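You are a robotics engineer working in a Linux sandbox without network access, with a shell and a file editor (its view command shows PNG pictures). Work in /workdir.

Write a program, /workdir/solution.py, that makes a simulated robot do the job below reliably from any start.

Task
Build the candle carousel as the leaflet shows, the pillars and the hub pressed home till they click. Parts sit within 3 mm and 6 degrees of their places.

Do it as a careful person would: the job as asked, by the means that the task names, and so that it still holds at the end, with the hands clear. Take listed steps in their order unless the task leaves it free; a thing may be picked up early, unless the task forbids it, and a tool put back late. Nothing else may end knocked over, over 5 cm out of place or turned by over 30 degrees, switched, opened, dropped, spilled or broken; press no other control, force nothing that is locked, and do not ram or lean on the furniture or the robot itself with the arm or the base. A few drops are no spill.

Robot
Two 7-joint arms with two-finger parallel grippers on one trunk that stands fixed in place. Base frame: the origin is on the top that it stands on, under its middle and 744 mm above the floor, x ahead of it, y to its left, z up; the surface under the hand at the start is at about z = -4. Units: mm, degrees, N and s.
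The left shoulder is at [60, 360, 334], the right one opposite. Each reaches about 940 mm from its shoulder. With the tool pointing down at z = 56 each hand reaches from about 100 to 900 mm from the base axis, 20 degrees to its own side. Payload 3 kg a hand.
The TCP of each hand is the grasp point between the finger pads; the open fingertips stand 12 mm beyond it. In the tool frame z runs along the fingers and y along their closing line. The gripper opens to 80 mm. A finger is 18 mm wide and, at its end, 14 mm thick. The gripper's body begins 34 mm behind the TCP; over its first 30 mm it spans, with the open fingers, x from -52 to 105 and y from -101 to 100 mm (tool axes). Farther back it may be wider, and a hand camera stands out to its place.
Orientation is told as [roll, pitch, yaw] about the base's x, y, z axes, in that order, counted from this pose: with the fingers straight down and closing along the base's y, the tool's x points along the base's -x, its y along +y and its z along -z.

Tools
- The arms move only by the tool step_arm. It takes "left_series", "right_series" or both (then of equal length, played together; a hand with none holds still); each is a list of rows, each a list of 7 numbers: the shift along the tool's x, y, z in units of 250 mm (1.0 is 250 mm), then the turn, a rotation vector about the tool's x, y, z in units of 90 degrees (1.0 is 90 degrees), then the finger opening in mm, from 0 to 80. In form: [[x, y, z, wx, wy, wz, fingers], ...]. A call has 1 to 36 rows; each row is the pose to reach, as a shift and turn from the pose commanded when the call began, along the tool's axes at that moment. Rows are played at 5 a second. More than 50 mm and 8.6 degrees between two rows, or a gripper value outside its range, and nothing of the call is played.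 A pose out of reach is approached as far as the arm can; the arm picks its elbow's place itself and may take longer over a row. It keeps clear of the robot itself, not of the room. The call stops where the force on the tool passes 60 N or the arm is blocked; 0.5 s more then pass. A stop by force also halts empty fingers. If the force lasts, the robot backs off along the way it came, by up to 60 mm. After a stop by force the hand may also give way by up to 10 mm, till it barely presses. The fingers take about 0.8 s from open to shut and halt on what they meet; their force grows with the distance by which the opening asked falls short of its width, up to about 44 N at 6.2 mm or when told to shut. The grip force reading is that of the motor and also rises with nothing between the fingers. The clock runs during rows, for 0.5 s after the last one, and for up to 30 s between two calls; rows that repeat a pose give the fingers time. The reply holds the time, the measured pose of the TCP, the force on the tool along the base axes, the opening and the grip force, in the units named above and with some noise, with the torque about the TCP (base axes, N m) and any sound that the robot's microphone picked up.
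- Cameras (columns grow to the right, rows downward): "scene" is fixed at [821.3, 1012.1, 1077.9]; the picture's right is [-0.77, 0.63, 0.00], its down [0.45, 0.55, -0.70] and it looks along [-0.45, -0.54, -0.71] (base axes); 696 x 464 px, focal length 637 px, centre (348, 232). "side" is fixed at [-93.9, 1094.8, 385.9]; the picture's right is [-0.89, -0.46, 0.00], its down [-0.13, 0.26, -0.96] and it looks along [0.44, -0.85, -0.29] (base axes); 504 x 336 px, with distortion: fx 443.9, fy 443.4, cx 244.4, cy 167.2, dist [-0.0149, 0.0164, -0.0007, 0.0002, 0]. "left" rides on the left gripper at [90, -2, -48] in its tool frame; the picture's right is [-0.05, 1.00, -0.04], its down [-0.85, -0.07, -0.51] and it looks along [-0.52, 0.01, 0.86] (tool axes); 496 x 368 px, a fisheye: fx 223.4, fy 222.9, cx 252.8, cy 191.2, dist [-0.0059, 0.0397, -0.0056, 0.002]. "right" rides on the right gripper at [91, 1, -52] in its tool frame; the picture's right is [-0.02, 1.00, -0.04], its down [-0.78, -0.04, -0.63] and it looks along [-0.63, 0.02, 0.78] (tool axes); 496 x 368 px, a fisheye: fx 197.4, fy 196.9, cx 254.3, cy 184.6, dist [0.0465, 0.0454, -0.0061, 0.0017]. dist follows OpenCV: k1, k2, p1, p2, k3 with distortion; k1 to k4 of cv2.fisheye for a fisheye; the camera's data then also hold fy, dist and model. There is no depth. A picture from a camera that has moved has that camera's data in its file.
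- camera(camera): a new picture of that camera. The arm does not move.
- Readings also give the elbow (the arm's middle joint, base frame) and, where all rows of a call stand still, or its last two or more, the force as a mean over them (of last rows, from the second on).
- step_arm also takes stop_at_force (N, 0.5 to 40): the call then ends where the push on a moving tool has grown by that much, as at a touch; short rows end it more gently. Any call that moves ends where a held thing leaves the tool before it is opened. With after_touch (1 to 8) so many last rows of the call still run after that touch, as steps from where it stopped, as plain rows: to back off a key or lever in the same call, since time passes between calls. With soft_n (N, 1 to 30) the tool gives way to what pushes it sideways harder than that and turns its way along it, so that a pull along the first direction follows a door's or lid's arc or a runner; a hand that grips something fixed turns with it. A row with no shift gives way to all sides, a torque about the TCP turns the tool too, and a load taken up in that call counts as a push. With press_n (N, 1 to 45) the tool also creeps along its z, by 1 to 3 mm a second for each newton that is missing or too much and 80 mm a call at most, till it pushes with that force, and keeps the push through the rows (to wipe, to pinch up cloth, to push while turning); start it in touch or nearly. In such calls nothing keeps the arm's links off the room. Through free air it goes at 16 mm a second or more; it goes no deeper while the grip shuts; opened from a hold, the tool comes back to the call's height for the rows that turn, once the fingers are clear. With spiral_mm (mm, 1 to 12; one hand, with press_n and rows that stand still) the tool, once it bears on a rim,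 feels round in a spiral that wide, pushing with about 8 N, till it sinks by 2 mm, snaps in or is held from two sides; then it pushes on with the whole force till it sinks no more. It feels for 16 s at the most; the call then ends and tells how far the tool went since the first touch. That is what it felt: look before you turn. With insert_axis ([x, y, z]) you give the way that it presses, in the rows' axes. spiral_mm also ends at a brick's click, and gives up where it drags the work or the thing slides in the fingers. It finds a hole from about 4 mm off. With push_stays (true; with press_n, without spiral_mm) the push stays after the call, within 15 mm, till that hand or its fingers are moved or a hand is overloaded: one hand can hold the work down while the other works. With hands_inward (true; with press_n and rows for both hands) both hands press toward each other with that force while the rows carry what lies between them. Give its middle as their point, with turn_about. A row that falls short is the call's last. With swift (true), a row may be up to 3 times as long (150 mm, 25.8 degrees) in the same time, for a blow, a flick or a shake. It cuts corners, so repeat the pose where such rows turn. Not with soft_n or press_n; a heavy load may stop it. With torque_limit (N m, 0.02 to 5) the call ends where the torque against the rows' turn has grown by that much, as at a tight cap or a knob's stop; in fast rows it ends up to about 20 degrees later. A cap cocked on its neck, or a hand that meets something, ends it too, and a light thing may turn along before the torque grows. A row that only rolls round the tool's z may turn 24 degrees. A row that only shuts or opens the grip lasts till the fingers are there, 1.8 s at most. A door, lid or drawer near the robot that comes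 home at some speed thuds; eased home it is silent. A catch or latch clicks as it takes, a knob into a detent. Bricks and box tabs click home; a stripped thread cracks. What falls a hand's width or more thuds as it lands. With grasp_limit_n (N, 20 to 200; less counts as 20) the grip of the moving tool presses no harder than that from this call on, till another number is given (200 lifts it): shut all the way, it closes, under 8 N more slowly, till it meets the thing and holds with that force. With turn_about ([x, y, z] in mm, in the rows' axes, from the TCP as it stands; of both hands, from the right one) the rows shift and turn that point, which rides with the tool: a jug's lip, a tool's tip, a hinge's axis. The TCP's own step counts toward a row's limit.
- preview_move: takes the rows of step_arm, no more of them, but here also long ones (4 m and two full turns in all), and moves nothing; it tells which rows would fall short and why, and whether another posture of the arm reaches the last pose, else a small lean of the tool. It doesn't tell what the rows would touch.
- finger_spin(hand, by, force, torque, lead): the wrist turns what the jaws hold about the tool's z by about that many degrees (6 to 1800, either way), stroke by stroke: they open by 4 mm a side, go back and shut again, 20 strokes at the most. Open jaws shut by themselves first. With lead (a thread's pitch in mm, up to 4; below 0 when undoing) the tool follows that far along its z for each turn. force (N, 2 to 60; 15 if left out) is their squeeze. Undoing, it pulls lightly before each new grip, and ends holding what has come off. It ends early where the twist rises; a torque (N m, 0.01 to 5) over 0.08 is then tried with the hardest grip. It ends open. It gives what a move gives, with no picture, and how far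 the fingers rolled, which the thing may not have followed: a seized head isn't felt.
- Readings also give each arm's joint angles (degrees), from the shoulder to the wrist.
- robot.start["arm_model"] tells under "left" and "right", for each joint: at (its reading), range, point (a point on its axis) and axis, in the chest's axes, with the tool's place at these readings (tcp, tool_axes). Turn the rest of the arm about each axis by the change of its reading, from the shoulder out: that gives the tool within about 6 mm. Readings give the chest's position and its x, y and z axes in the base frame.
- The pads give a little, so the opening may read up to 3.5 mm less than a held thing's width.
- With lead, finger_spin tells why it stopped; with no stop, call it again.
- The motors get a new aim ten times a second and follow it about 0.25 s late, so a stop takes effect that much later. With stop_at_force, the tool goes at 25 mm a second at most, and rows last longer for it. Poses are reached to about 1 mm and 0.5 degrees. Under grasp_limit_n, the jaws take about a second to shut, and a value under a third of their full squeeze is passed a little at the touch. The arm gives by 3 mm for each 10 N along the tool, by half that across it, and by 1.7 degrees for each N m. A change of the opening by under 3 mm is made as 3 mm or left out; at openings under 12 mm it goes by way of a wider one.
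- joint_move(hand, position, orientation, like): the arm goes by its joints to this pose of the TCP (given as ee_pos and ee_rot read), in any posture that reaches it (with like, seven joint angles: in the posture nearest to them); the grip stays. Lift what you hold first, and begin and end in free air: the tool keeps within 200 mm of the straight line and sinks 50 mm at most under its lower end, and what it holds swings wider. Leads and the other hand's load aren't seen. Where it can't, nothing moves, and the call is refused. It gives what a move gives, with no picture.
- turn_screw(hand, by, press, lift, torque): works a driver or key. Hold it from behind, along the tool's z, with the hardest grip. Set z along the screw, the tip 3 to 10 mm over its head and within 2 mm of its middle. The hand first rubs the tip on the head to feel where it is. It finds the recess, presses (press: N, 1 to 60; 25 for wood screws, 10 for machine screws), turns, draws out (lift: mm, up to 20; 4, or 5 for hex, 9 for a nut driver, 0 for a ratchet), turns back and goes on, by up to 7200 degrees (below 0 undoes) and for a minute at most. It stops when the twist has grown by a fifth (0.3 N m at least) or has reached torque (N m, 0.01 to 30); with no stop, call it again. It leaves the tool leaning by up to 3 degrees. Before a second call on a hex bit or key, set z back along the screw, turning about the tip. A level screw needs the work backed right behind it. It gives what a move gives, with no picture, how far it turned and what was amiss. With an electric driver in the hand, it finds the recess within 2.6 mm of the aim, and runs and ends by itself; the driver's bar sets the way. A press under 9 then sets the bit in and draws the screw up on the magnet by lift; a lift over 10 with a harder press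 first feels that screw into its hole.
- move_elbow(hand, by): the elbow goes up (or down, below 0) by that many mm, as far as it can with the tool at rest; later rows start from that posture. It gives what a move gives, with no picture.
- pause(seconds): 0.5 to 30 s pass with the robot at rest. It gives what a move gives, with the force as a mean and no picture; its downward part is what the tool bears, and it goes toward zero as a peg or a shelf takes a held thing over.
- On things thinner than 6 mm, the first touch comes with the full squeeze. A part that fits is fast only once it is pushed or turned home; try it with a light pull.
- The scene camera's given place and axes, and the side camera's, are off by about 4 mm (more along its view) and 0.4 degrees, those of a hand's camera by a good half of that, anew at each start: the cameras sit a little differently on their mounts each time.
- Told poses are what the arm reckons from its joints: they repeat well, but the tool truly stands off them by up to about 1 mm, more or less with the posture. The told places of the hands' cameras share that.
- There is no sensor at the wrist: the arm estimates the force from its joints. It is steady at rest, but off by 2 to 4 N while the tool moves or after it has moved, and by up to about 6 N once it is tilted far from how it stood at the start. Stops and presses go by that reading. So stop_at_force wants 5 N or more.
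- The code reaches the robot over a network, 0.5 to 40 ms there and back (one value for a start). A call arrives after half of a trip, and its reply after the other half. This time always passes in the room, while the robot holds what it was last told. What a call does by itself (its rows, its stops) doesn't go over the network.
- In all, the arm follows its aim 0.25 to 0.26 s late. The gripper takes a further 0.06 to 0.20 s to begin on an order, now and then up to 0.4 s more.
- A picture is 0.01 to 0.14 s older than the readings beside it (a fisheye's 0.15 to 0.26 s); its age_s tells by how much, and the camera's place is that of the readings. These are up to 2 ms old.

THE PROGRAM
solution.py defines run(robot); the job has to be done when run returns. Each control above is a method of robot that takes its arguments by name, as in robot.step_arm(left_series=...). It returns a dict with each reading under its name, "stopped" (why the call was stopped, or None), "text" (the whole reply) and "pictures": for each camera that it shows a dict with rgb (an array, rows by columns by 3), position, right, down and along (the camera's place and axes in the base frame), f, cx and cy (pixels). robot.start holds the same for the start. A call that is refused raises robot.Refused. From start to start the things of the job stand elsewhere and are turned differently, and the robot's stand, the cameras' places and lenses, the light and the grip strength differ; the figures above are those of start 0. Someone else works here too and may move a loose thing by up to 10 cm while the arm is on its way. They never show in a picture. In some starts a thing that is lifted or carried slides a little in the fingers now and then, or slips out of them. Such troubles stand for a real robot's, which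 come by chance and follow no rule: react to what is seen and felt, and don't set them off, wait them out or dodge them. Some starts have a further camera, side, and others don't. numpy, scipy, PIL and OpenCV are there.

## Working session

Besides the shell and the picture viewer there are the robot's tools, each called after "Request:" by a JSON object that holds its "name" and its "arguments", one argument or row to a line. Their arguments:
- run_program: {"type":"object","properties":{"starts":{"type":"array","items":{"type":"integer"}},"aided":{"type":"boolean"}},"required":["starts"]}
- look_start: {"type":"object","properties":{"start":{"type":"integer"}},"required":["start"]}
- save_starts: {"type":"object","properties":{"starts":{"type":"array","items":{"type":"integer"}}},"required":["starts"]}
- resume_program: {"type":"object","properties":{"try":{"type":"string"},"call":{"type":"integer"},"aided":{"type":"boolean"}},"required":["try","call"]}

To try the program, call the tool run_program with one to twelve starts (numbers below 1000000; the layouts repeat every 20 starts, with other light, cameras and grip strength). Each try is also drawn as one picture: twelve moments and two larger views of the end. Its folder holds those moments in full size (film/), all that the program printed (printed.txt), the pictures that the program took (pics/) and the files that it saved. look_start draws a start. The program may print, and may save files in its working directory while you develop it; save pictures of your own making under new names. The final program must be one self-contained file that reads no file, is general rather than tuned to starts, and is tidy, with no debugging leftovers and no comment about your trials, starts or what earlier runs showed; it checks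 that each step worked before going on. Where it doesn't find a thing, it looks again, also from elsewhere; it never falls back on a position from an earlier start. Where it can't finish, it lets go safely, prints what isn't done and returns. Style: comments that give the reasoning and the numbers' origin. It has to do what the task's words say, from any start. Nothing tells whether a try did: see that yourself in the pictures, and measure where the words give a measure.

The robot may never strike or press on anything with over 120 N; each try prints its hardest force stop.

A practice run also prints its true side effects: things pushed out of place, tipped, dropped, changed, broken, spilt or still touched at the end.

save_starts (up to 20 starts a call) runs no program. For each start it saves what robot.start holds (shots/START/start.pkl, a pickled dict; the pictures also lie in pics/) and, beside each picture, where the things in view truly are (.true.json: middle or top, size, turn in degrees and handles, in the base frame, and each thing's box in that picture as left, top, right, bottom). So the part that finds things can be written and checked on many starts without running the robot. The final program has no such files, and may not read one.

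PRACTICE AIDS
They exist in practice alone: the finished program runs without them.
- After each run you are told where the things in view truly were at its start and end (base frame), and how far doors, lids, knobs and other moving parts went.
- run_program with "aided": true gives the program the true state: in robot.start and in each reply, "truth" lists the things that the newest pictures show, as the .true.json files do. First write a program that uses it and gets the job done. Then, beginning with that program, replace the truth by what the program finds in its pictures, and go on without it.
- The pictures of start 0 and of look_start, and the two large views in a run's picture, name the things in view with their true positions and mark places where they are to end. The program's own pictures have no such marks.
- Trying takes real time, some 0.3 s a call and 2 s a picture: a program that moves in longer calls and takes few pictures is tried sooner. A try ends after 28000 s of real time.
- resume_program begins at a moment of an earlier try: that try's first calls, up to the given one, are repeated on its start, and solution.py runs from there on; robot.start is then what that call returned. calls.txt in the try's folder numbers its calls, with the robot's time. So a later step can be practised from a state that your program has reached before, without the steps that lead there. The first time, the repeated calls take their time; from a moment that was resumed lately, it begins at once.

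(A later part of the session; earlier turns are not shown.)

```bash
cd /workdir && cat src/f_vision.py
```

```text
# ---------------------------------------------------------------------------
# Seeing: a shape's outline is laid over the pictures and moved onto the edges there
# ---------------------------------------------------------------------------
def tints(rgb):
    """ln(red / green), ln(blue / green) and ln(brightness); the 8 counts calm the grain in the dark."""
    logs = np.log(np.maximum(rgb, 0) + 8)
    return np.stack([logs[..., 0] - logs[..., 1], logs[..., 2] - logs[..., 1],
                     (logs[..., 0] + logs[..., 1]) / 2], -1)


def likeness(tint, paint):
    """From 0 to 1: how well a tint agrees with a paint."""
    hue, half_angle, least, greatest = np.moveaxis(PAINT_TABLE[paint], -1, 0)
    strength = np.hypot(tint[..., 0], tint[..., 1]) + 1e-3
    off_hue = np.abs(wrap(np.degrees(np.arctan2(tint[..., 1], tint[..., 0])) - hue)) - half_angle
    misfit = ((np.maximum(off_hue, 0) / 10) ** 2 + (np.maximum(1 - strength / least, 0) / 0.35) ** 2
              + (np.maximum(strength - greatest, 0) / 0.12) ** 2)
    return 1 / (1 + misfit ** 2)


def edge_likeness(inner, outer, paint):
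    """From 0 to 1: how much it looks as if this paint ended between two tints."""
    step = inner - outer
    contrast = np.sqrt(step[..., 0] ** 2 + step[..., 1] ** 2 + 0.3 * step[..., 2] ** 2)
    contrast = np.where(paint == PAINT["dark"], -0.5 * step[..., 2], contrast)
    contrast = np.where(paint == PAINT["steel"], 2 * contrast, contrast)
    contrast = np.where((paint == PAINT["white"]) & (step[..., 2] < -0.2), 0, contrast)
    return likeness(inner, paint) * np.clip((contrast - 0.04) / 0.25, 0, 1)


def white_balance(rgb):
    """Gains that turn the commonest near-grey, which is the table's, into grey."""
    tint = tints(rgb[::3, ::3].reshape(-1, 3).astype(float))
    tint = tint[(tint[:, 2] > np.log(50)) & (tint[:, 2] < np.log(240)), :2]
    grey = np.zeros(2)
    for window in (0.3, 0.2, 0.15, 0.1, 0.07, 0.07):
        grey = np.median(tint[norm(tint - grey) < window], axis=0)
    return np.exp(-vec(grey[0], 0, grey[1]))


def camera_pose(picture):
    axes = np.array([picture["right"], picture["down"], picture["along"]], float).T
    return pose(picture["position"], Rotation.from_matrix(axes).as_matrix())


class Camera:
    """A hand's camera: where it is told to sit on the tool, and where it is found to sit."""

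    def __init__(self, picture, tool):
        self.told = inverse(tool) @ camera_pose(picture)
        self.mount = self.told.copy()
        self.gains = np.ones(3)
        self.focal = vec(picture["f"], picture["fy"])
        self.centre = vec(picture["cx"], picture["cy"]) - 0.5  # told from the corner of the first pixel
        self.dist = np.array(picture["dist"], float)

    def pixels(self, points):
        """OpenCV's fisheye model, for points in the camera's frame."""
        off_axis = np.hypot(points[..., 0], points[..., 1]) + 1e-9
        angle = np.arctan2(off_axis, points[..., 2])
        bent = angle * np.polyval([*self.dist[::-1], 1], angle * angle)
        return self.centre + self.focal * points[..., :2] * (bent / off_axis)[..., None]


class View:
    """One picture of a hand's camera, with the hand as it stood."""

    def __init__(self, camera, picture, opening):
        self.camera = camera
        self.tool = camera_pose(picture) @ inverse(camera.told)
        self.raw = picture["rgb"]
        self.hand = finger_shape(opening)
        self.load = []  # (shape, pose) of the other hand and of what was held
        self.balance()

    def balance(self):
        self.rgb = (self.raw * self.camera.gains).astype(np.float32)
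        self.tint = tints(cv2.GaussianBlur(self.rgb, (0, 0), 0.6)).astype(np.float32)
        self._patches = {}

    @property
    def frame(self):
        return self.tool @ self.camera.mount

    @property
    def eye(self):
        return self.frame[:3, 3]

    def pixels(self, points):
        return self.camera.pixels(apply(inverse(self.frame), points))

    def shows(self, pixels):
        """Whether pixels lie in the picture and in the lens's circle, which is about as wide."""
        height, width = self.rgb.shape[:2]
        return ((pixels > 4).all(-1) & (pixels < (width - 5, height - 5)).all(-1)
                & (norm(pixels - self.camera.centre) < 0.475 * width))

    @staticmethod
    def sample(image, pixels):
        grid = pixels.reshape(len(pixels), -1, 2).astype(np.float32)
        values = cv2.remap(image, grid, None, cv2.INTER_LINEAR, borderMode=cv2.BORDER_REPLICATE)
        return values.reshape(*pixels.shape[:-1], *image.shape[2:])

    def patches(self, paint):
        """A picture that is high where this paint stands out from what is around it."""
        if paint not in self._patches:
            like = likeness(self.tint, paint).astype(np.float32)
            if paint in (PAINT["steel"], PAINT["dark"]):
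                # Neither has a colour of its own: they are thin things darker than their ground.
                ground = cv2.morphologyEx(self.tint[..., 2], cv2.MORPH_CLOSE, np.ones((11, 11)))
                like *= np.clip((ground - self.tint[..., 2]) / 0.25, 0, 1)
            self._patches[paint] = cv2.GaussianBlur(like, (0, 0), 1.2) - 0.6 * cv2.blur(like, (41, 41))
        return self._patches[paint]

    def cast(self, shape, T, points):
        """Depth and paint at which the rays toward these points meet a shape."""
        eye = apply(inverse(T), self.eye)
        rays = unit(points.reshape(-1, 3) - self.eye) @ T[:3, :3]
        depth, paint = np.full(len(rays), np.inf), np.full(len(rays), -1)
        near = norm(np.cross(rays, shape.middle - eye)) < shape.radius
        if near.any():
            depth[near], paint[near] = shape.cast(eye, rays[near])
        paint[np.isinf(depth)] = -1
        return depth.reshape(points.shape[:-1]), paint.reshape(points.shape[:-1])


class Outline:
    """The points of a shape at which a view should show one of its paints ending."""

    def __init__(self, view, shape, T, others=(), spacing=2.5, offset=np.eye(4)):
        """The shape stands at T @ offset, the points are kept in T's frame; others may hide some."""
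        self.view = view
        T = T @ offset
        eye = apply(inverse(T), view.eye)
        focal = view.camera.focal[0]
        local, tangent = shape.creases(eye, spacing * max(norm(eye - shape.middle), 60) / focal)
        points, tangent = apply(T, local), tangent @ T[:3, :3].T
        distance = norm(points - view.eye)
        # One pixel across the line; rays at these many pixels tell the paints on its two sides.
        across = unit(np.cross(tangent, points - view.eye)) * (distance / focal)[:, None]
        probes = points + vec(-1.5, -0.1, 0.1, 1.5)[:, None, None] * across
        depth, paint = view.cast(shape, T, probes)
        on_line = np.abs(depth[1:3] - distance) < 4
        # Of two paints, the nearer or the more telling one counts as the inside.
        flip = on_line[1] & (~on_line[0] | np.isin(paint[1], (PAINT["wood"], PAINT["white"])))
        keep = on_line.any(0) & (depth[1:3].min(0) > distance - 4) & (paint[1] != paint[2])
        keep &= (paint[0] == paint[1]) & (paint[2] == paint[3])
        self.whole = max(keep.sum(), 1)
        keep &= view.shows(view.pixels(points))
        probes = points[keep] + vec(-3, 3)[:, None, None] * across[keep]
        free = np.ones(keep.sum(), bool)
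        for other, place in [(view.hand, view.tool), *others]:
            free &= view.cast(other, place, probes)[0].min(0, initial=np.inf) > distance[keep] - 3
        keep[keep] = free
        self.points = apply(offset, local[keep])
        self.outward = (np.where(flip[:, None], -across, across) @ T[:3, :3] @ offset[:3, :3].T)[keep]
        self.paint = np.where(flip, paint[2], paint[1])[keep]

    def scores(self, poses, reach=1.5, count=90):
        """For each pose, the summed likeness of the outline's points, and how many were used."""
        chosen = np.unique(np.linspace(0, len(self.points) - 1, min(count, len(self.points))).astype(int))
        if not len(chosen):
            return np.zeros(len(poses)), 0
        sides = self.points[chosen] + vec(-reach, reach)[:, None, None] * self.outward[chosen]
        seen = inverse(self.view.frame) @ poses
        points = np.einsum("pij,snj->psni", seen[:, :3, :3], sides) + seen[:, None, None, :3, 3]
        tint = View.sample(self.view.tint, self.view.camera.pixels(points))
        return edge_likeness(tint[:, 0], tint[:, 1], self.paint[chosen]).sum(1), len(chosen)

    def find_edges(self, T, reach):
        """Looks up to reach pixels across the outline at pose T for the edge that belongs to it."""
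        pixels = self.view.pixels(apply(T, self.points))
        self.normal = unit(self.view.pixels(apply(T, self.points + self.outward)) - pixels)
        along = self.normal[:, ::-1] * (1, -1)
        steps = np.arange(-reach - 2, reach + 2.1, 0.5)
        grid = pixels[:, None] + steps[:, None] * self.normal[:, None]
        rgb = sum(View.sample(self.view.rgb, grid + k * along[:, None]) for k in (-1, 0, 1)) / 3
        tint = tints(rgb)
        change = ndimage.gaussian_filter1d(rgb, 1.3, axis=1, order=1)
        # Shadows and shading change all channels alike, so a change of hue counts more.
        slope = norm(change - 0.5 * change.mean(-1, keepdims=True))
        before, here, after = slope[:, 3:-5], slope[:, 4:-4], slope[:, 5:-3]
        like = edge_likeness(tint[:, 1:-7], tint[:, 8:], self.paint[:, None])
        merit = like * np.sqrt(here) * (here >= before) * (here > after)
        merit *= 1 - 0.4 * (steps[4:-4] / reach) ** 2
        best = np.arange(len(merit)), merit.argmax(1)
        bend = np.minimum(before[best] - 2 * here[best] + after[best], -1e-6)
        offset = steps[4:-4][best[1]] + 0.25 * np.clip((before[best] - after[best]) / bend, -1, 1)
        self.edges = pixels + offset[:, None] * self.normal
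        self.trust = like[best] * (merit[best] > 0)

    def misses(self, T):
        return ((self.view.pixels(apply(T, self.points)) - self.edges) * self.normal).sum(1)


def least_misses(misses, trust, start, reach):
    """Robust Gauss-Newton. The unknowns are scaled so that 1 is what each is expected to be off by."""
    x = np.array(start, float)
    for width in (reach, reach / 2, reach / 3, reach / 4):
        now = misses(x)
        J = np.array([(misses(x + 0.01 * step) - now) / 0.01 for step in np.eye(len(x))]).T
        weight = trust / (1 + (now / max(width, 0.6)) ** 2) ** 2
        x -= np.linalg.solve(J.T @ (weight[:, None] * J) + np.eye(len(x)), J.T @ (weight * now) + x)
    return x


def nudged(T, change, about):
    """T shifted by change[:3] and turned by change[3:], both in the frame about."""
    return about @ pose(change[:3], turn(change[3:])) @ inverse(about) @ T


def hunt(shape, views, guess, doubt, about, others=()):
    """A random search for the pose whose outline lies best on edges; it brings a Sighting within reach."""
    draws = np.random.default_rng(0).normal(size=(5, 400, 6)) * doubt
    for share, changes in zip((1, 0.8, 0.6, 0.4, 0.2), draws):
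        poses = np.array([guess, *(nudged(guess, share * change, about) for change in changes)])
        score = sum(Outline(view, shape, guess, others).scores(poses, 1 + 2 * share, 60)[0] for view in views)
        guess = poses[np.argmax(score)]
    return guess


def best_lean(shape, views, pivot, height, others=()):
    """The pose, leaning by up to 3 degrees with its axis at this height on pivot, that lies best on edges."""
    leans = [lean for lean in grid(range(-9, 10), range(-9, 10), [0]) / 3 if norm(lean) <= 3]
    poses = np.array([pose(pivot, turn(lean)) @ pose(-UP * height) for lean in leans])
    score = sum(Outline(view, shape, pose(pivot - UP * height), [*others, *view.load]).scores(poses, 2)[0] for view in views)
    return poses[np.argmax(score)]


class Sighting:
    """A pose fitted to some views. agreement: the share of the visible outline that lies on edges."""

    def __init__(self, members, views, guess, doubt, others=(), about=None, reach=4.0):
        """members: (shape, offset) pairs that move as one.

        doubt: by how many mm and degrees guess may be off, along the axes of the frame about.
        reach: how many mm from the first outline its edges are sought.
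        """
        about = pose(guess[:3, 3]) if about is None else about
        # The seventh unknown: blur makes all of an outline seem up to a third of a pixel wider or thinner.
        doubt = np.maximum(vec(*doubt, 0.3), 1e-4)
        x = np.zeros(7)

        def place(x):
            return nudged(guess, (x * doubt)[:6], about)

        def misses(x):
            T = place(x)
            return np.concatenate([line.misses(T) for line in lines]) + x[6] * doubt[6]

        hiding = {view: [*others, *(pair for pair in view.load if pair[0] is not members[0][0])] for view in views}
        self.pose, self.agreement, self.count, self.lines = guess, 0.0, 0, []
        for share in (1, 0.6, 0.3) if reach < 5 else (1, 0.7, 0.4, 0.15):
            T = place(x)
            lines = [Outline(view, shape, T, hiding[view], offset=offset) for view in views for shape, offset in members]
            lines = [line for line in lines if len(line.points)]
            if not lines:
                return
            for line in lines:
                distance = norm(apply(T, line.points.mean(0)) - line.view.eye)
                pixels = np.clip(round(share * reach * line.view.camera.focal[0] / distance), 2, 14)
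                line.find_edges(T, pixels)
            trust = np.concatenate([line.trust for line in lines])
            x = least_misses(misses, trust, x, pixels)
        self.pose, self.lines, self.count = place(x), lines, len(trust)
        self.agreement = (np.minimum(trust / 0.3, 1) * (np.abs(misses(x)) < 1.3)).sum() / (len(trust) + 3)


def calibrate(camera, views, shape, guess, size_doubt, others=()):
    """Corrects the camera's mount from views of the base, which stands level, and of the fingers.

    The fingers fix the camera's place on the tool, the base its axes; the views' distances
    from each other give the base's size. Returns the base's pose and that size factor.
    """
    # The mount is said to be off by a good 2 mm, more along the view, and by 0.2 degrees.
    doubt = vec(3, 3, 5, 0.3, 0.3, 0.3, 20, 20, 20, 10, size_doubt)

    def settle(x):
        change = x * doubt
        camera.mount = camera.told @ pose(change[:3], turn(change[3:6]))
        T = pose(guess[:3, 3] + change[6:9], turn(UP * change[9]) @ guess[:3, :3])
        return T, 1 + change[10]

    def misses(x):
        T, size = settle(x)
        grown = T @ np.diag([size, size, size, 1])
        return np.concatenate([line.misses(grown) for line in lines]
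                              + [line.misses(line.view.tool) for line in pads])

    lead = inverse(camera.told) @ camera.mount
    x = np.r_[lead[:3, 3], turn_of(lead[:3, :3]), np.zeros(5)] / doubt
    for reach in (6, 4, 2.5, 2):
        T, size = settle(x)
        lines = [line for line in (Outline(view, shape, T, others) for view in views) if len(line.points)]
        pads = [pad_outline(view) for view in views]
        for line in lines:
            line.find_edges(T @ np.diag([size, size, size, 1]), reach)
        for line in pads:
            line.find_edges(line.view.tool, min(reach, 3))
        x = least_misses(misses, np.concatenate([line.trust for line in lines + pads]), x, reach)
    return settle(x)


def pad_outline(view):
    """The outline of the black pads, without their grooved inner faces."""
    line = Outline(view, view.hand, view.tool, spacing=1.5)
    dark = line.paint == PAINT["dark"]
    keep = dark & (np.abs(line.points[:, 1]) > np.abs(line.points[dark, 1]).min() + 1.5)
    line.points, line.outward, line.paint = line.points[keep], line.outward[keep], line.paint[keep]
    return line


def grid(*ranges):
    return np.stack(np.meshgrid(*ranges, indexing="ij"), -1).reshape(-1, len(ranges)).astype(float)


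def moved_copies(T, shifts):
    poses = np.tile(T, (len(shifts), 1, 1))
    poses[:, :3, 3] += shifts
    return poses


def find_pads(camera, views):
    """A first correction of the camera's place on the tool: the shift that puts the pads right."""
    for span, reach in ((9.0, 3.0), (1.8, 1.5)):
        shifts = grid(*[np.linspace(-span, span, 13)] * 3)
        score = sum(pad_outline(view).scores(view.tool @ moved_copies(np.eye(4), shifts), reach)[0]
                    for view in views)
        camera.mount = shifted(camera.mount, -shifts[score > 0.98 * score.max()].mean(0))


def likely_places(shape, views, stances, centre, span):
    """Poses within span (x, y) of centre at which the views show the shape's paints, the likeliest first.

    Each of the stances, poses over the origin, is tried at every point of a 3 mm grid.
    """
    step = 3.0 if shape.radius < 200 else 9.0
    cores = np.array([apply(stance, [point for point, _ in shape.core]) for stance in stances])
    xs, ys = (np.arange(-half, half, step) for half in span + np.abs(cores[..., :2]).max((0, 1)))
    cells = (grid(xs, ys, [0]) + vec(*centre[:2], 0)).reshape(len(xs), -1, 3)
    levels, paints = 5 * np.round(cores[..., 2] / 5), np.array([paint for _, paint in shape.core])
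    layers = {}  # how much of a paint the views show over each cell, at one level
    for level in np.unique(levels):
        wanted = np.unique(paints[(levels == level).any(0)])
        amounts, weights = 0, 0.05
        for view in views:
            pixels = view.pixels(cells + level * UP)
            weight = view.shows(pixels) * (300 / norm(cells - view.eye)) ** 4  # near views count most
            amounts += weight * np.array([View.sample(view.patches(paint), pixels) for paint in wanted])
            weights += weight
        layers.update({(level, paint): np.float32(amount / weights) for paint, amount in zip(wanted, amounts)})
    best, which = np.zeros(cells.shape[:2]), np.zeros(cells.shape[:2], int)
    for index, core in enumerate(cores):
        score = sum(np.roll(layers[level, paint], (round(-x / step), round(-y / step)), (0, 1))
                    for (x, y, _), level, paint in zip(core, levels[index], paints))
        which[score > best] = index
        best = np.maximum(best, score)
    peaks = (best == ndimage.maximum_filter(best, 7)) & (best > 0.1 * len(shape.core))
    peaks &= (np.abs(cells[..., :2] - centre[:2]) < span).all(-1)
    return [shifted(stances[which[peaks][k]], cells[peaks][k]) for k in np.argsort(-best[peaks])[:200]]
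```

```bash
cd /workdir && cat dev/hooks.py dev/build.py dev/ed.py dev/snapl.py dev/sum.sh; ls dev
```

```text
# ======================= DEV HOOKS =======================
import pickle, sys, time, traceback, base64, zlib, io, os, builtins
np.set_printoptions(suppress=True, precision=2, linewidth=200)
class Rec:
    def __init__(s, robot, n0=0):
        s.r=robot; s.start=robot.start; s.Refused=robot.Refused; s.log=[('start',None,robot.start)]; s.n=n0; s.clock=0; s.truth=robot.start.get('truth')
    def __getattr__(s, name):
        def f(**k):
            s.n+=1
            try: o=getattr(s.r,name)(**k)
            except s.Refused as e: s.log.append((name,k,str(e))); raise
            if name!='camera': o={a:b for a,b in o.items() if a not in('pictures','truth')}
            else: s.truth=o.get('truth'); o['pictures'][k['camera']]['n']=s.n
            s.clock=o.get('clock',s.clock); s.log.append((name,k,o))
            extra=[l for l in o['text'].split('\n') if l.startswith('heard')]
            if o.get('stopped') or extra: D('>>',name,o.get('stopped'),extra)
            return o
        return f
REC=None; SNAPS={}; SIGHTS=[]
def D(*a): builtins.print(f'[{REC.n} {REC.clock:.0f}s]',*a)
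def print(*a): D('!!',*a)
def P(T): return f'{T[:3,3].round(1)} lean {lean_of(T):.1f} yaw {bearing(T[:3,0]):.1f}'
def wrapm(cls,name):
    def deco(f):
        old=getattr(cls,name); setattr(cls,name,lambda s,*a,**k:f(old,s,*a,**k))
    return deco
TN={'carousel base':'base','spindle':'spindle','carousel disc':'disc','fir tree':'tree','toadstool':'toadstool','wooden bell':'bell','three-armed crown':'crown','vane':'vane','small red candle':'candle'}
def TR(thing):
    c=[t for t in REC.truth or [] if TN.get(t['name'])==thing.kind]
    if not c: return ''
    t=min(c,key=lambda t:norm(vec(*t['centre'])-thing.middle)); return f"| true mid-mine {(vec(*t['centre'])-thing.middle).round(1)} foot {t['foot_top_z'][0]} tilt {t['tilt']} yaw {t['yaw']}"
@wrapm(View,'__init__')
def _(old,s,camera,picture,opening): old(s,camera,picture,opening); s.n=picture.get('n')
@wrapm(Sighting,'__init__')
def _(old,s,members,views,guess,*a,**k):
    old(s,members,views,guess,*a,**k); s.in_hand=k.get('in_hand'); s.views=views; Sighting.last=s
def keep(tag,S):
    if os.environ.get('REPLAY'): SIGHTS.append((REC.n,tag,S))
@wrapm(Builder,'sight')
def _(old,s,thing,views,*a,**k):
    T=thing.pose; S=None
    try: S=old(s,thing,views,*a,**k); return S
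    finally:
        S=S or Sighting.last; keep(thing.kind,S)
        D('  sight',thing.kind,f'agr {S.agreement:.2f} n {S.count} d',(S.pose-T)[:3,3].round(1),'rot',turn_of(S.pose[:3,:3]@T[:3,:3].T).round(1),('in seat '+P(inverse(thing.seat.pose)@S.pose)) if thing.seat else '',TR(thing))
@wrapm(Builder,'sits_right')
def _(old,s,thing,views,*a,**k):
    ok,S=old(s,thing,views,*a,**k); keep(thing.kind,S)
    D('  check' if ok else '!! check',thing.kind,f'agr {S.agreement:.2f} n {S.count}','in seat '+P(inverse(thing.seat.pose)@S.pose),TR(thing)); return ok,S
@wrapm(Builder,'sight_held')
def _(old,s,arm,views,*a,**k):
    th=arm.held; T=th.local; S=None
    try: S=old(s,arm,views,*a,**k); return S
    finally:
        S=S or Sighting.last; keep('held '+th.kind,S); M=S.pose@inverse(T)
        D('  held',th.kind,f'agr {S.agreement:.2f} n {S.count} tcp',M[:3,3].round(1),'rot',turn_of(M[:3,:3]).round(1),'foot',(S.pose-T)[:3,3].round(1),'w',arm.width,TR(th))
@wrapm(Arm,'feel')
def _(old,s,goal,*a,**k):
    F=s.force; r=old(s,goal,*a,**k); D('  feel','miss',(s.pose-goal)[:3,3].round(1),'dF',(s.force-F).round(1)); return r
for nm in ('pick','place'):
    @wrapm(Builder,nm)
    def _(old,s,stand,grip,nm=nm):
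        a=stand.arm; D(nm.upper(),(a.held or stand.subject).kind,a.name,stand.tool[:3,3].round(),f'yaw {wrap(bearing(stand.tool[:3,1])-90):.0f} tilt {np.degrees(np.arcsin(stand.tool[2,0])):.0f} cost {stand.cost:.1f} q',stand.posture.round(),f'cpu {time.process_time():.0f}')
        r=old(s,stand,grip)
        if nm=='pick': D('  width',a.width,'exp',round(grip.width*s.world.scale,1))
        return r
@wrapm(Builder,'press')
def _(old,s,arm,*a):
    z=arm.pose[2,3]; n=len(REC.log); T=arm.pose
    try: return old(s,arm,*a)
    finally: D('  press',[(round(float(o[arm.name+'_ee_pos'][2]-z),1),round(o[arm.name+'_wrist_force'][2])) for _,_,o in REC.log[n-1:] if arm.name+'_ee_pos' in o],(arm.pose-T)[:3,3].round(1),arm.force)
@wrapm(Lookout,'adopt')
def _(old,s,T,size):
    old(s,T,size); D('  adopt',P(T),'scale',round(s.world.scale,4),[(inverse(a.camera.told)@a.camera.mount)[:3,3].round(1) for a in s.arms],TR(s.world.the('base')))
@wrapm(World,'search')
def _(old,s,kind,*a,**k):
    t=time.process_time(); r=old(s,kind,*a,**k); D('  search',kind,k,[(P(S.pose),round(float(S.agreement),2)) if s.surveyed else S.pose[:3,3].round().tolist() for S in r],f'{time.process_time()-t:.1f}s'); return r
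class Pk(pickle.Pickler):
    def persistent_id(s,o):
        if isinstance(o,Rec): return 'REC'
        if isinstance(o,type) and globals().get(o.__name__) is o and o.__module__==Thing.__module__: return o.__name__
class Un(pickle.Unpickler):
    def persistent_load(s,k):
        if k=='Source': Source.__new__.__defaults__=(None,)
        return globals()[k]
def snap(b):
    for a in b.arms: a._hands.clear()
    f=io.BytesIO(); Pk(f).dump(b); return zlib.compress(f.getvalue())
class Stop(BaseException): pass
@wrapm(Builder,'slide_tray')
def _(old,s,path,back):
    SNAPS[REC.n]=snap(s); D('SLIDE',P(s.world.the('tray').pose),[(T-s.world.the('tray').pose)[:2,3].round() for T in path]); return old(s,path,back)
@wrapm(Builder,'free_vanes')
def _(old,s,seats):
    SNAPS[REC.n]=snap(s)
    if seats[0].kind==STOP_AT: raise Stop()
    return old(s,seats)
@wrapm(Builder,'__init__')
def _(old,s,robot):
    global BUILDER
    BUILDER=s
    if not RESUME: return old(s,robot)
    s.__dict__=Un(io.BytesIO(zlib.decompress(base64.b64decode(RESUME[1])))).load().__dict__; Lookout.survey=lambda s:None
    upgrade(s)
def upgrade(s):
    w=s.world
    for o,d in [(s,dict(tray_way_back=None))]+[(a,dict(known_width=a.width)) for a in s.arms]+[(t.shape,dict(scale=1)) for t in w.things]:
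        for k,v in d.items(): o.__dict__.setdefault(k,v)
    w.resize(w.scale)
    if not w.all('tray'):
        v=min((t for t in w.all('vane') if t.parent is None),key=lambda t:t.pose[0,3]); yaw=bearing(v.pose[:3,0])+90
        w.things.append(Thing('tray',w.shapes['tray'],upright(vec(*v.pose[:2,3],w.table)+polar(125*w.scale,yaw),yaw)))
real_run=run
def run(robot):
    global REC
    REC=Rec(robot,RESUME[0] if RESUME else 0)
    try: real_run(REC); D('RETURNED')
    except Stop: D('STOPPED')
    except Exception: builtins.print(traceback.format_exc()[-1200:])
    if not os.environ.get('REPLAY'):
        pickle.dump(REC.log,open('log.pkl','wb')); pickle.dump(SNAPS,open('snaps.pkl','wb')); builtins.print(' '*3000)
"build.py [final] [stop=kind] [resume=run:call]"
import sys,glob,pickle,base64
o=dict(a.split('=') if '=' in a else (a,1) for a in sys.argv[1:])
src='\n\n\n'.join(open(f).read().strip('\n') for f in sorted(glob.glob('/workdir/src/*.py')))+'\n'
if 'final' not in o:
    R=None
    if 'resume' in o:
        r,n=o['resume'].split(':'); R=(int(n),base64.b64encode(pickle.load(open(f'/workdir/runs/{r}/snaps.pkl','rb'))[int(n)]).decode())
    src+=open('/workdir/dev/hooks.py').read()+f"STOP_AT={o.get('stop')!r}\nRESUME={R!r}\n"
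    if 'extra' in o: src+=open(o['extra']).read()
compile(src,'s','exec'); open(o.get('out','/workdir/solution.py'),'w').write(src); print(len(src.split('\n')),'lines')
def sub(f,a,b):
    import glob
    p=glob.glob(f'/workdir/src/{f}*.py')[0] if '/' not in f else f; s=open(p).read()
    assert s.count(a)==1,(f,s.count(a),a[:80]); open(p,'w').write(s.replace(a,b))
def span(f,a,z,b):
    "replace from a up to (not including) z"
    import glob
    p=glob.glob(f'/workdir/src/{f}*.py')[0] if '/' not in f else f; s=open(p).read()
    assert s.count(a)==1,(f,s.count(a),a[:80]); i=s.index(a); j=s.index(z,i+1) if z else len(s); open(p,'w').write(s[:i]+b+s[j:])
"load(run,n): the Builder of a snapshot, with the current src"
import subprocess,pickle,io,zlib,os
def load(run,n):
    p=f'/tmp/sl_{os.getpid()}.py'; subprocess.run(['python3','/workdir/dev/build.py','out='+p],capture_output=True)
    G={'__name__':'sol'}; exec(compile(open(p).read(),p,'exec'),G)
    class R: n=0; clock=0; truth=None
    G['REC']=R()
    b=G['Un'](io.BytesIO(zlib.decompress(pickle.load(open(f'/workdir/runs/{run}/snaps.pkl','rb'))[n]))).load()
    G['upgrade'](b)
    return G,b
#!/bin/bash
# sum.sh NNN : problems of all runs of a batch
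for d in $(ls -d /workdir/runs/$1_start* | sort -V); do echo "== $(basename $d)"; grep '!!\|RETURNED\|STOPPED\|Error\|Failed:\|heard' $d/printed.txt | grep -v "'heard: snap'" | sed 's/  */ /g' | cut -c1-${3:-140} | uniq -f2 | head -${2:-8}; done
build.py
bundle.py
calls.py
cam.py
e1.py
e2.py
e3.py
e4.py
ed.py
hooks.py
lab.py
pics.py
pr.sh
replay.py
sheet.py
show.py
snapl.py
stat.py
sum.sh
t1.py
t10.py
t11.py
t12.py
t13.py
t14.py
t15.py
t16.py
t17.py
t18.py
t19.py
t2.py
t20.py
t21.py
t22.py
t23.py
t24.py
t25.py
t26.py
t27.py
t28.py
t29.py
t3.py
t30.py
t31.py
t32.py
t4.py
t5.py
t6.py
t7.py
t8.py
t9.py
top.py
track.py
x_arm.py
x_lib.py
x_meet.py
```

```bash
cd /workdir && cat src/a_head.py src/b_geom.py src/c_kin.py src/d_solid.py src/e_parts.py
```

```text
"""Builds the candle carousel of the leaflet with two arms and their hand cameras."""
import re
from collections import namedtuple
from functools import cached_property
from itertools import product

import cv2
import numpy as np
from scipy import ndimage
from scipy.spatial import ConvexHull
from scipy.spatial.distance import cdist
from scipy.spatial.transform import Rotation


# ---------------------------------------------------------------------------
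# Poses: 4 x 4 matrices, lengths in mm, angles in degrees
# ---------------------------------------------------------------------------
UP = np.array([0.0, 0.0, 1.0])
FINGERS_DOWN = np.diag([-1.0, 1.0, -1.0])  # the tool's axes at roll = pitch = yaw = 0


class Failed(Exception):
    """A step did not work; the text says what was seen or felt."""


class Missing(Failed):
    """A thing was sought all over the table in vain."""


class Changed(Failed):
    """Things are no longer as they were planned with."""


class Slipped(Failed):
    """The part has left the fingers."""


def vec(*values):
    return np.array(values, float)


def norm(v):
    return np.linalg.norm(v, axis=-1)


def unit(v):
    return v / np.maximum(norm(v), 1e-9)[..., None]


def wrap(angle, period=360.0):
    return (angle + period / 2) % period - period / 2


def polar(radius, angle, z=0.0):
    return vec(radius * np.cos(np.radians(angle)), radius * np.sin(np.radians(angle)), z)


def bearing(v):
    return np.degrees(np.arctan2(v[1], v[0]))


def angle_between(a, b):
    return np.degrees(np.arccos(np.clip(unit(a) @ unit(b), -1, 1)))


def turn(rotvec):
    return cv2.Rodrigues(np.radians(np.asarray(rotvec, float)))[0]


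def turn_of(matrix):
    return Rotation.from_matrix(matrix).as_rotvec(degrees=True)


def turn_onto(a, b):
    """The smallest rotation that takes direction a to direction b."""
    return turn(unit(np.cross(a, b)) * angle_between(a, b))


def pose(position=(0, 0, 0), axes=None):
    T = np.eye(4)
    T[:3, 3] = position
    if axes is not None:
        T[:3, :3] = axes
    return T


def upright(position, yaw=0.0):
    return pose(position, turn(UP * yaw))


def inverse(T):
    return pose(-T[:3, :3].T @ T[:3, 3], T[:3, :3].T)


def apply(T, points):
    return np.asarray(points, float) @ T[:3, :3].T + T[:3, 3]


def shifted(T, by):
    return pose(T[:3, 3] + by, T[:3, :3])


def between(A, B, share):
    """The pose that share of the straight way from A to B."""
    rotvec = turn_of(A[:3, :3].T @ B[:3, :3])
    return pose(A[:3, 3] + share * (B[:3, 3] - A[:3, 3]), A[:3, :3] @ turn(share * rotvec))


def lean_of(T):
    return angle_between(T[:3, 2], UP)


def tool_axes(yaw, tilt=0.0):
    """Fingers down, tilted about their closing line (above 0 the camera rises), then yawed.

    At yaw 0 the camera is on the robot's side of the fingers.
    """
    return turn(UP * yaw) @ turn((0, tilt, 0)) @ FINGERS_DOWN


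class Chain:
    """An arm's kinematics, from robot.start["arm_model"]; it serves to choose postures."""

    def __init__(self, model, chest):
        self.zero = np.array(model["at"], float)
        self.low, self.high = np.array(model["range"], float).T
        self.points = apply(chest, model["point"])
        self.axes = unit(np.array(model["axis"], float) @ chest[:3, :3].T)
        tool = Rotation.from_matrix(np.array(model["tool_axes"], float).T).as_matrix()
        self.tool = chest @ pose(model["tcp"], tool)
        self.shoulder = self.points[0]

    def forward(self, joints):
        """The tool's pose, and a point on each joint's axis with that axis."""
        R, t = np.eye(3), np.zeros(3)
        points, axes = np.empty((7, 3)), np.empty((7, 3))
        for i, change in enumerate(joints - self.zero):
            points[i], axes[i] = R @ self.points[i] + t, R @ self.axes[i]
            R = R @ turn(self.axes[i] * change)
            t = points[i] - R @ self.points[i]
        return pose(t, R) @ self.tool, points, axes

    def is_easy(self, joints):
        """Whether every joint has some degrees left; nearer to a limit the robot swings its elbow out."""
        return joints is not None and np.minimum(joints - self.low, self.high - joints).min() > 2.5

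    def solve(self, goal, seed, tidying=0):
        """Joints near seed that reach goal, or None.

        For the first tidying steps the spare freedom raises the elbow (third joint to 0) and avoids limits.
        """
        joints = np.array(seed, float)
        for step in range(tidying + 30):
            T, points, axes = self.forward(joints)
            # 300 mm of shift count like one radian of turn.
            miss = np.r_[(goal[:3, 3] - T[:3, 3]) / 300, cv2.Rodrigues(goal[:3, :3] @ T[:3, :3].T)[0].ravel()]
            if step > tidying and norm(miss) < 0.002:
                return joints
            J = np.vstack([np.cross(axes, T[:3, 3] - points).T / 300, axes.T])
            back = J.T @ np.linalg.inv(J @ J.T + 0.002 * np.eye(6))
            change = np.degrees(back @ miss)
            if step < tidying:
                wish = np.clip(joints, self.low + 20, self.high - 20) - joints
                wish[2] = -0.4 * joints[2]
                change += wish - back @ (J @ wish)
            change *= min(1.0, 25 / max(np.abs(change).max(), 1e-9))
            joints = np.clip(joints + change, self.low + 1, self.high - 1)
        return None

    def postures(self, goal):
        """The distinct elbow-up postures that reach goal, the least twisted forearm first."""
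        found = []
        heading = bearing(goal[:3, 3] - 200 * goal[:3, 2] - self.shoulder) * self.axes[0, 2]
        for twist in (0, 100, -100):
            seed = vec(heading, 0, 0, 130, twist, 60, -45)
            # The last joint only rolls the tool, so its seed follows from the roll that is missing.
            T, _, axes = self.forward(seed)
            x_axis = turn_onto(goal[:3, 2], T[:3, 2]) @ goal[:3, 0]
            seed[6] += np.degrees(np.arctan2(np.cross(T[:3, 0], x_axis) @ axes[6], T[:3, 0] @ x_axis))
            joints = self.solve(goal, seed, tidying=14)
            # With a straight wrist and a twisted forearm the arm can hardly lift the tool.
            if not self.is_easy(joints) or abs(joints[2]) > 20 or (joints[5] < 8 and abs(joints[4]) > 30):
                continue
            if all(norm(joints - other) > 40 for other in found):
                found.append(joints)
        return sorted(found, key=lambda joints: abs(joints[4]))


# ---------------------------------------------------------------------------
# Shapes: the same solids give outlines to the cameras and clearances to the planner
# ---------------------------------------------------------------------------
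# A colour is the point (ln(red / green), ln(blue / green)) of a balanced picture; it hardly moves with
# shading or exposure. A paint is a sector of that plane, which holds some 90% of its pixels:
# (direction, half angle, least and greatest distance from grey).
PAINTS = {
    "red": (-6, 25, 0.4, 3),
    "wood": (-61, 15, 0.2, 0.55),
    "brass": (-68, 16, 0.4, 3),
    "yellow": (-78, 11, 0.5, 3),
    "orange": (-55, 15, 0.35, 1.1),
    "green": (-138, 13, 0.35, 3),
    "tray": (-172, 14, 0.15, 0.6),
    "brown": (-28, 20, 0.15, 0.55),
    "print": (-40, 35, 0.15, 3),
    "steel": (0, 180, 1e-3, 0.35),
    "white": (0, 180, 1e-3, 0.13),
    "dark": (0, 180, 1e-3, 3),
}
PAINT = {name: index for index, name in enumerate(PAINTS)}
PAINT_TABLE = np.array(list(PAINTS.values()))


def turned(paint, profile, at=(0, 0)):
    """Cone frustums about an upright axis, from (radius, height) pairs that rise."""
    return [("cone", (at[0], at[1], r0, z0, r1, z1, PAINT[paint]))
            for (r0, z0), (r1, z1) in zip(profile, profile[1:]) if z1 > z0]


def rod(paint, radius, z0, z1, at=(0, 0)):
    return turned(paint, [(radius, z0), (radius, z1)], at)


def hull(paint, corners):
    return [("hull", (np.array(corners, float), PAINT[paint]))]


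def box(paint, xs, ys, zs, frame=np.eye(4)):
    return hull(paint, apply(frame, [(x, y, z) for x in xs for y in ys for z in zs]))


def spread(a, b, spacing):
    """Points between a and b, the ends left out, and the line's direction at each."""
    count = max(1, int(round(norm(b - a) / spacing)))
    return a + np.outer((np.arange(count) + 0.5) / count, b - a), np.tile(unit(b - a), (count, 1))


class Shape:
    """A union of painted frustums and convex hulls."""

    def __init__(self, solids, scale=1.0):
        self.scale = scale
        self.cones = np.array([data for kind, data in solids if kind == "cone"], float).reshape(-1, 7)
        self.cones[:, :6] *= scale
        self.hulls, self.edges = [], []
        self.core = [spot for cone in self.cones for spot in self._core(*cone)]  # (point, paint) well inside
        for corners, paint in (data for kind, data in solids if kind == "hull"):
            mesh = ConvexHull(corners * scale)
            self.core += [(0.4 * mesh.points.mean(0) + 0.6 * corner, paint) for corner in mesh.points[::3]]
            self.hulls.append((np.unique(mesh.equations.round(5), axis=0), paint))
            for face, others in enumerate(mesh.neighbors):
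                for k, other in enumerate(others):
                    if face < other and mesh.equations[face, :3] @ mesh.equations[other, :3] < 0.999:
                        self.edges.append(mesh.points[np.delete(mesh.simplices[face], k)])
        self.rims = np.unique(np.vstack([self.cones[:, :4], self.cones[:, [0, 1, 4, 5]]]), axis=0)
        self.skin = self._skin()
        self.middle = (self.skin.min(0) + self.skin.max(0)) / 2
        self.radius = norm(self.skin - self.middle).max() + 3

    @staticmethod
    def _core(x, y, r0, z0, r1, z1, paint):
        if r1 > 20 or z1 - z0 < 0.5:
            return [(vec(x, y, 0) + polar(r1 - 5, angle, z1), int(paint)) for angle in range(0, 360, 60)]
        return [(point, int(paint)) for point in spread(vec(x, y, z0), vec(x, y, z1), 15)[0]]

    @staticmethod
    def _ring(x, y, radius, z, spacing):
        count = 2 * max(3, int(np.pi * radius / spacing))
        angle = np.arange(count) * 2 * np.pi / count
        c, s = np.cos(angle), np.sin(angle)
        return np.c_[x + radius * c, y + radius * s, z + 0 * c], np.c_[-s, c, 0 * c]

    def _skin(self):
        """Points about 6 mm apart on the edges and the round walls."""
        points = [np.vstack([a, b, spread(a, b, 6)[0]]) for a, b in self.edges]
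        for x, y, r0, z0, r1, z1, _ in self.cones:
            for share in np.linspace(0, 1, 2 + int((z1 - z0) / 6)):
                points.append(self._ring(x, y, r0 + share * (r1 - r0), z0 + share * (z1 - z0), 6)[0])
        points = np.vstack(points)
        return points[np.unique(np.round(points / 2.5), axis=0, return_index=True)[1]]

    @cached_property
    def rests(self):
        """The directions, at least 20 degrees apart, that point down when the shape has come to rest on a floor."""
        points, found = self.skin - self.skin.mean(0), []
        planes = ConvexHull(points).equations
        around = np.array([turn(polar(tip, angle)) @ UP for tip in (4, 15) for angle in range(0, 360, 30)])
        for plane in planes[np.argsort(-planes[:, 3])]:
            down, height = plane[:3], -plane[3]
            # It rests where no small turn would lower its middle.
            lowest = (points @ turn_onto(UP, down + 1e-6) @ around.T).max(0).min()
            if lowest > height - 0.2 and all(down @ other < 0.94 for other in found):
                found.append(down)
        return found

    def creases(self, eye, spacing):
        """Points and tangents of all lines that may be an outline as seen from eye."""
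        lines = [spread(a, b, spacing) for a, b in self.edges]
        lines += [self._ring(*rim, spacing) for rim in self.rims]
        for x, y, r0, z0, r1, z1, _ in self.cones:
            away = eye - vec(x, y, 0)
            cosine = (r0 + (r1 - r0) * (eye[2] - z0) / (z1 - z0)) / max(norm(away[:2]), 1e-6)
            if abs(cosine) < 1 and z1 - z0 > 1:
                for side in (-1, 1):
                    angle = bearing(away) + side * np.degrees(np.arccos(cosine))
                    a, b = vec(x, y, 0) + polar(r0, angle, z0), vec(x, y, 0) + polar(r1, angle, z1)
                    shortening = norm(np.cross(unit(b - a), unit(a - eye)))
                    lines.append(spread(a, b, spacing / max(shortening, 0.1)))
        return np.vstack([line[0] for line in lines]), np.vstack([line[1] for line in lines])

    def cast(self, eye, rays):
        """How far each ray from eye goes till it meets the shape (inf if never), and the paint there."""
        depths, paints = [], []
        with np.errstate(all="ignore"):
            if len(self.cones):
                x, y, r0, z0, r1, z1, paint = self.cones.T[:, :, None]
                slope = (r1 - r0) / (z1 - z0)
                ox, oy, radius = eye[0] - x, eye[1] - y, r0 + slope * (eye[2] - z0)
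                dx, dy, dz = rays.T
                a = dx * dx + dy * dy - (slope * dz) ** 2
                b = ox * dx + oy * dy - radius * slope * dz
                c = ox * ox + oy * oy - radius * radius
                ends = (z0 - eye[2]) / dz, (z1 - eye[2]) / dz
                enter, leave = np.maximum(np.minimum(*ends), 0), np.maximum(*ends)
                depth = np.where(((a * enter + 2 * b) * enter + c <= 0) & (leave > 0), enter, np.inf)
                for sign in (-1, 1):
                    wall = (-b + sign * np.sqrt(b * b - a * c)) / a
                    depth = np.where((wall > enter) & (wall < leave) & (wall < depth), wall, depth)
                depths += list(depth)
                paints += list(paint[:, 0])
            for planes, paint in self.hulls:
                facing = planes[:, :3] @ rays.T
                reach = -(planes[:, :3] @ eye + planes[:, 3])[:, None] / facing
                enter = np.where(facing < 0, reach, 0).max(0)
                leave = np.where(facing >= 0, reach, np.inf).min(0)
                depths.append(np.where(enter < leave, enter, np.inf))
                paints.append(paint)
        depths = np.array(depths)
        return depths.min(0), np.array(paints, int)[depths.argmin(0)]

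    def distance(self, points):
        """A lower bound of the points' distances from the shape; below 0 inside."""
        best = np.full(len(points), np.inf)
        for planes, _ in self.hulls:
            best = np.minimum(best, (planes[:, :3] @ points.T + planes[:, 3:]).max(0))
        for x, y, r0, z0, r1, z1, _ in self.cones:
            radial = np.hypot(points[:, 0] - x, points[:, 1] - y) - max(r0, r1)
            best = np.minimum(best, np.maximum(radial, np.maximum(z0 - points[:, 2], points[:, 2] - z1)))
        return best

    def clearance(self, other, T):
        """How far another shape, at T in this one's frame, stays from it."""
        return min(self.distance(apply(T, other.skin)).min(), other.distance(apply(inverse(T), self.skin)).min())


# The parts, measured in close pictures and brought to a base of 200 mm. Each has its origin in the
# middle of its foot. One factor, found from the base at each start, scales them all.
PILLAR_RING, CANDLE_RING, PEG_RING, VANE_RING = 74.0, 80.0, 35.0, 20.0
SPOTS = {"toadstool": ("red", 30), "bell": ("yellow", 150), "tree": ("green", 270)}
SHEET = pose((0, 0, 8), turn((0, 32.5, 0)))  # the leaflet leans back


def base_solids():
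    solids = turned("wood", [(100, 14.8), (100, 17), (94.4, 22.5)]) + rod("brass", 8.8, 22.5, 46)
    for k in range(3):
        cup = polar(CANDLE_RING, 30 + 120 * k)
        solids += rod("red", 11.3, 22.5, 40, polar(PILLAR_RING, 90 + 120 * k))
        solids += rod("brass", 15.3, 22.5, 23.5, cup) + rod("brass", 10.4, 22.5, 38, cup)
    return solids


def disc_solids():
    solids = rod("white", 52, 0, 6.8) + rod("red", 8.6, 6.8, 34.5)
    for paint, angle in SPOTS.values():
        at = polar(PEG_RING, angle)
        solids += rod(paint, 12.1, 6.8, 7, at) + rod("brass", 2.5, 6.8, 16.5, at)
    return solids


def crown_solids():
    solids = rod("red", 13.9, 0, 21)
    for angle in (90, 210, 330):
        solids += rod("red", 11.2, 0, 9, polar(PILLAR_RING, angle))
        solids += box("red", (0, PILLAR_RING), (-7.3, 7.3), (0.2, 8.7), upright((0, 0, 0), angle))
    return solids


def hub_solids():
    solids = rod("brass", 8.6, 0, 16) + turned("wood", [(24.7, 16), (29.1, 20.7), (29.1, 39.2)])
    for angle in range(0, 360, 60):
        solids += box("dark", (-4.6, 4.6), (-4.6, 4.6), (39.2, 39.3), upright(polar(VANE_RING, angle), angle))
    return solids


def vane_solids():
    """The blade points along x and is pitched about it."""
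    blade = [(x, side * y, z) for x, y in ((32, 9.2), (86.2, 19.7), (90.7, 18), (93.8, 13.5))
             for side in (-1, 1) for z in (-1, 1)]
    return (box("wood", (-4, 4), (-4, 4), (0, 17.5)) + box("wood", (-5, 34.8), (-6, 6), (17.5, 31))
            + hull("orange", apply(pose((0, 0, 24.6), turn((30.4, 0, 0))), blade)))


def leaflet_solids():
    """An A3 sheet on its stand, with its boldest drawings as ellipses."""
    solids = box("white", (0, 5), (-207, 207), (0, 297), SHEET)
    angles = np.radians(np.arange(0, 360, 45))
    for y, z, wide, high in ((152, 211, 47, 28), (-119, 44, 35, 35), (29, 23, 23, 14), (-146, 136, 13, 12)):
        solids += hull("print", apply(SHEET, [(x, y + wide * np.cos(a), z + high * np.sin(a))
                                              for a in angles for x in (-0.1, 0)]))
    return solids


def tray_solids():
    """The right tray. Its origin is under the middle of the vanes' rack, which runs along x."""
    solids = box("tray", (-156, 156), (-116, 165), (0, 5)) + box("brown", (-136.5, 136.5), (-11, 11), (5, 31.5))
    for xs, ys in (((-156, -152), (-116, 165)), ((152, 156), (-116, 165)),
                   ((-156, 156), (-116, -112)), ((-156, 156), (161, 165))):
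        solids += box("tray", xs, ys, (0, 14.7))
    return solids


COLLAR = rod("brass", 7, 26.8, 30)
FOOT = rod("wood", 11, 0, 14)
SOLIDS = {
    "leaflet": leaflet_solids(),
    "tray": tray_solids(),
    "block": box("brown", (-10, 10), (-10, 10), (0, 24)) + COLLAR,  # the spindle stands in it
    "base": base_solids(),
    "spindle": turned("steel", [(1.3, 0), (3, 2.5), (3, 202), (2.2, 202), (2.2, 213), (0.8, 215)]) + COLLAR,
    "disc": disc_solids(),
    "bell": FOOT + turned("yellow", [(14.1, 13.5), (10.2, 25), (9.4, 34), (8.4, 38.5), (5, 45), (2.8, 45), (2.8, 50)]),
    "toadstool": FOOT + turned("white", [(7.4, 14), (6, 31)]) + turned("red", [(7, 31), (14, 33), (13.3, 39.7)])
    + turned("white", [(13.3, 39.7), (12, 42.2)]) + turned("red", [(12, 42.2), (6.7, 48)]),
    "tree": FOOT + turned("green", [(13.9, 13.7), (7, 29), (11.4, 29), (5.7, 44.5), (7.9, 44.5), (1.3, 62)]),
    "candle": turned("red", [(5.9, 0), (6.9, 1.5), (7, 66), (3.7, 72.2)]),
    "pillar": turned("wood", [(4.8, 0), (4.8, 16), (8.9, 16), (9, 26.6), (7.1, 32.5), (8.9, 37.6), (7.7, 45.7),
                              (8.6, 94.4), (7.5, 151), (8.9, 154.6), (8.9, 166.4)]) + rod("brass", 2.8, 166.4, 178),
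    "crown": crown_solids(),
    "hub": hub_solids(),
    "vane": vane_solids(),
}


def finger_shape(opening):
    """The fingers and the gripper's body as its camera sees them."""
    solids = hull("white", [(sx * x, sy * 103, z) for sx in (-1, 1) for sy in (-1, 1)
                            for x, z in ((16, -34), (21, -45), (22, -100))])
    for side in (-1, 1):
        def section(x, ys, z):
            return [(sx * x, side * (opening / 2 + y), z) for sx in (-1, 1) for y in ys]
        for paint, ys in (("dark", (0, 9.45)), ("white", (9.45, 14.5))):
            solids += hull(paint, section(8.65, ys, -5.85) + section(8.65, ys, 9) + section(6.65, ys, 11))
        solids += hull("white", section(8.65, (9.45, 14.5), -5.85) + section(10.5, (18, 26), -25))
        solids += hull("white", section(10.5, (8, 26), -24) + section(10.5, (8, 26), -36))
    return Shape(solids)


def hand_shape(opening, lens):
    """All that rides on the tool, for clearances; lens is the camera's place in the tool's frame."""
    solids = hull("white", [(sx * x, sy * y, z) for sx in (-1, 1) for sy in (-1, 1)
                            for x, y, z in ((16, 102, -34), (21, 104, -45), (23, 104, -92), (20, 95, -102))])
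    for side in (-1, 1):
        def section(x, ys, z):
            return [(sx * x, side * (opening / 2 + y), z) for sx in (-1, 1) for y in ys]
        solids += hull("white", section(9, (0, 14.5), -6) + section(9, (0, 14.5), 10) + section(7, (0, 14.5), 12))
        solids += hull("white", section(9, (6, 14.5), -6) + section(10.5, (6, 26), -25) + section(10.5, (6, 26), -34))
    solids += box("dark", (-52, -20), (-20, 20), (-90, -45))  # a box on the gripper's back
    solids += hull("dark", [lens + (x, y, z) for x, z in ((-16, -5), (4, 8), (25, -16), (5, -32)) for y in (-14, 14)])
    solids += hull("dark", [end + (0, y, z) for end in (vec(25, 0, -94), lens + (-6, 0, -19))
                            for y in (-6, 6) for z in (-6, 6)])  # the camera's stalk
    solids += rod("white", 33, -112, -90) + rod("white", 46, -190, -112)  # flange and wrist
    solids += box("dark", (40, 88), (-18, 18), (-150, -116), upright((0, 0, 0), -135))  # the wrist's handle
    return Shape(solids)
```

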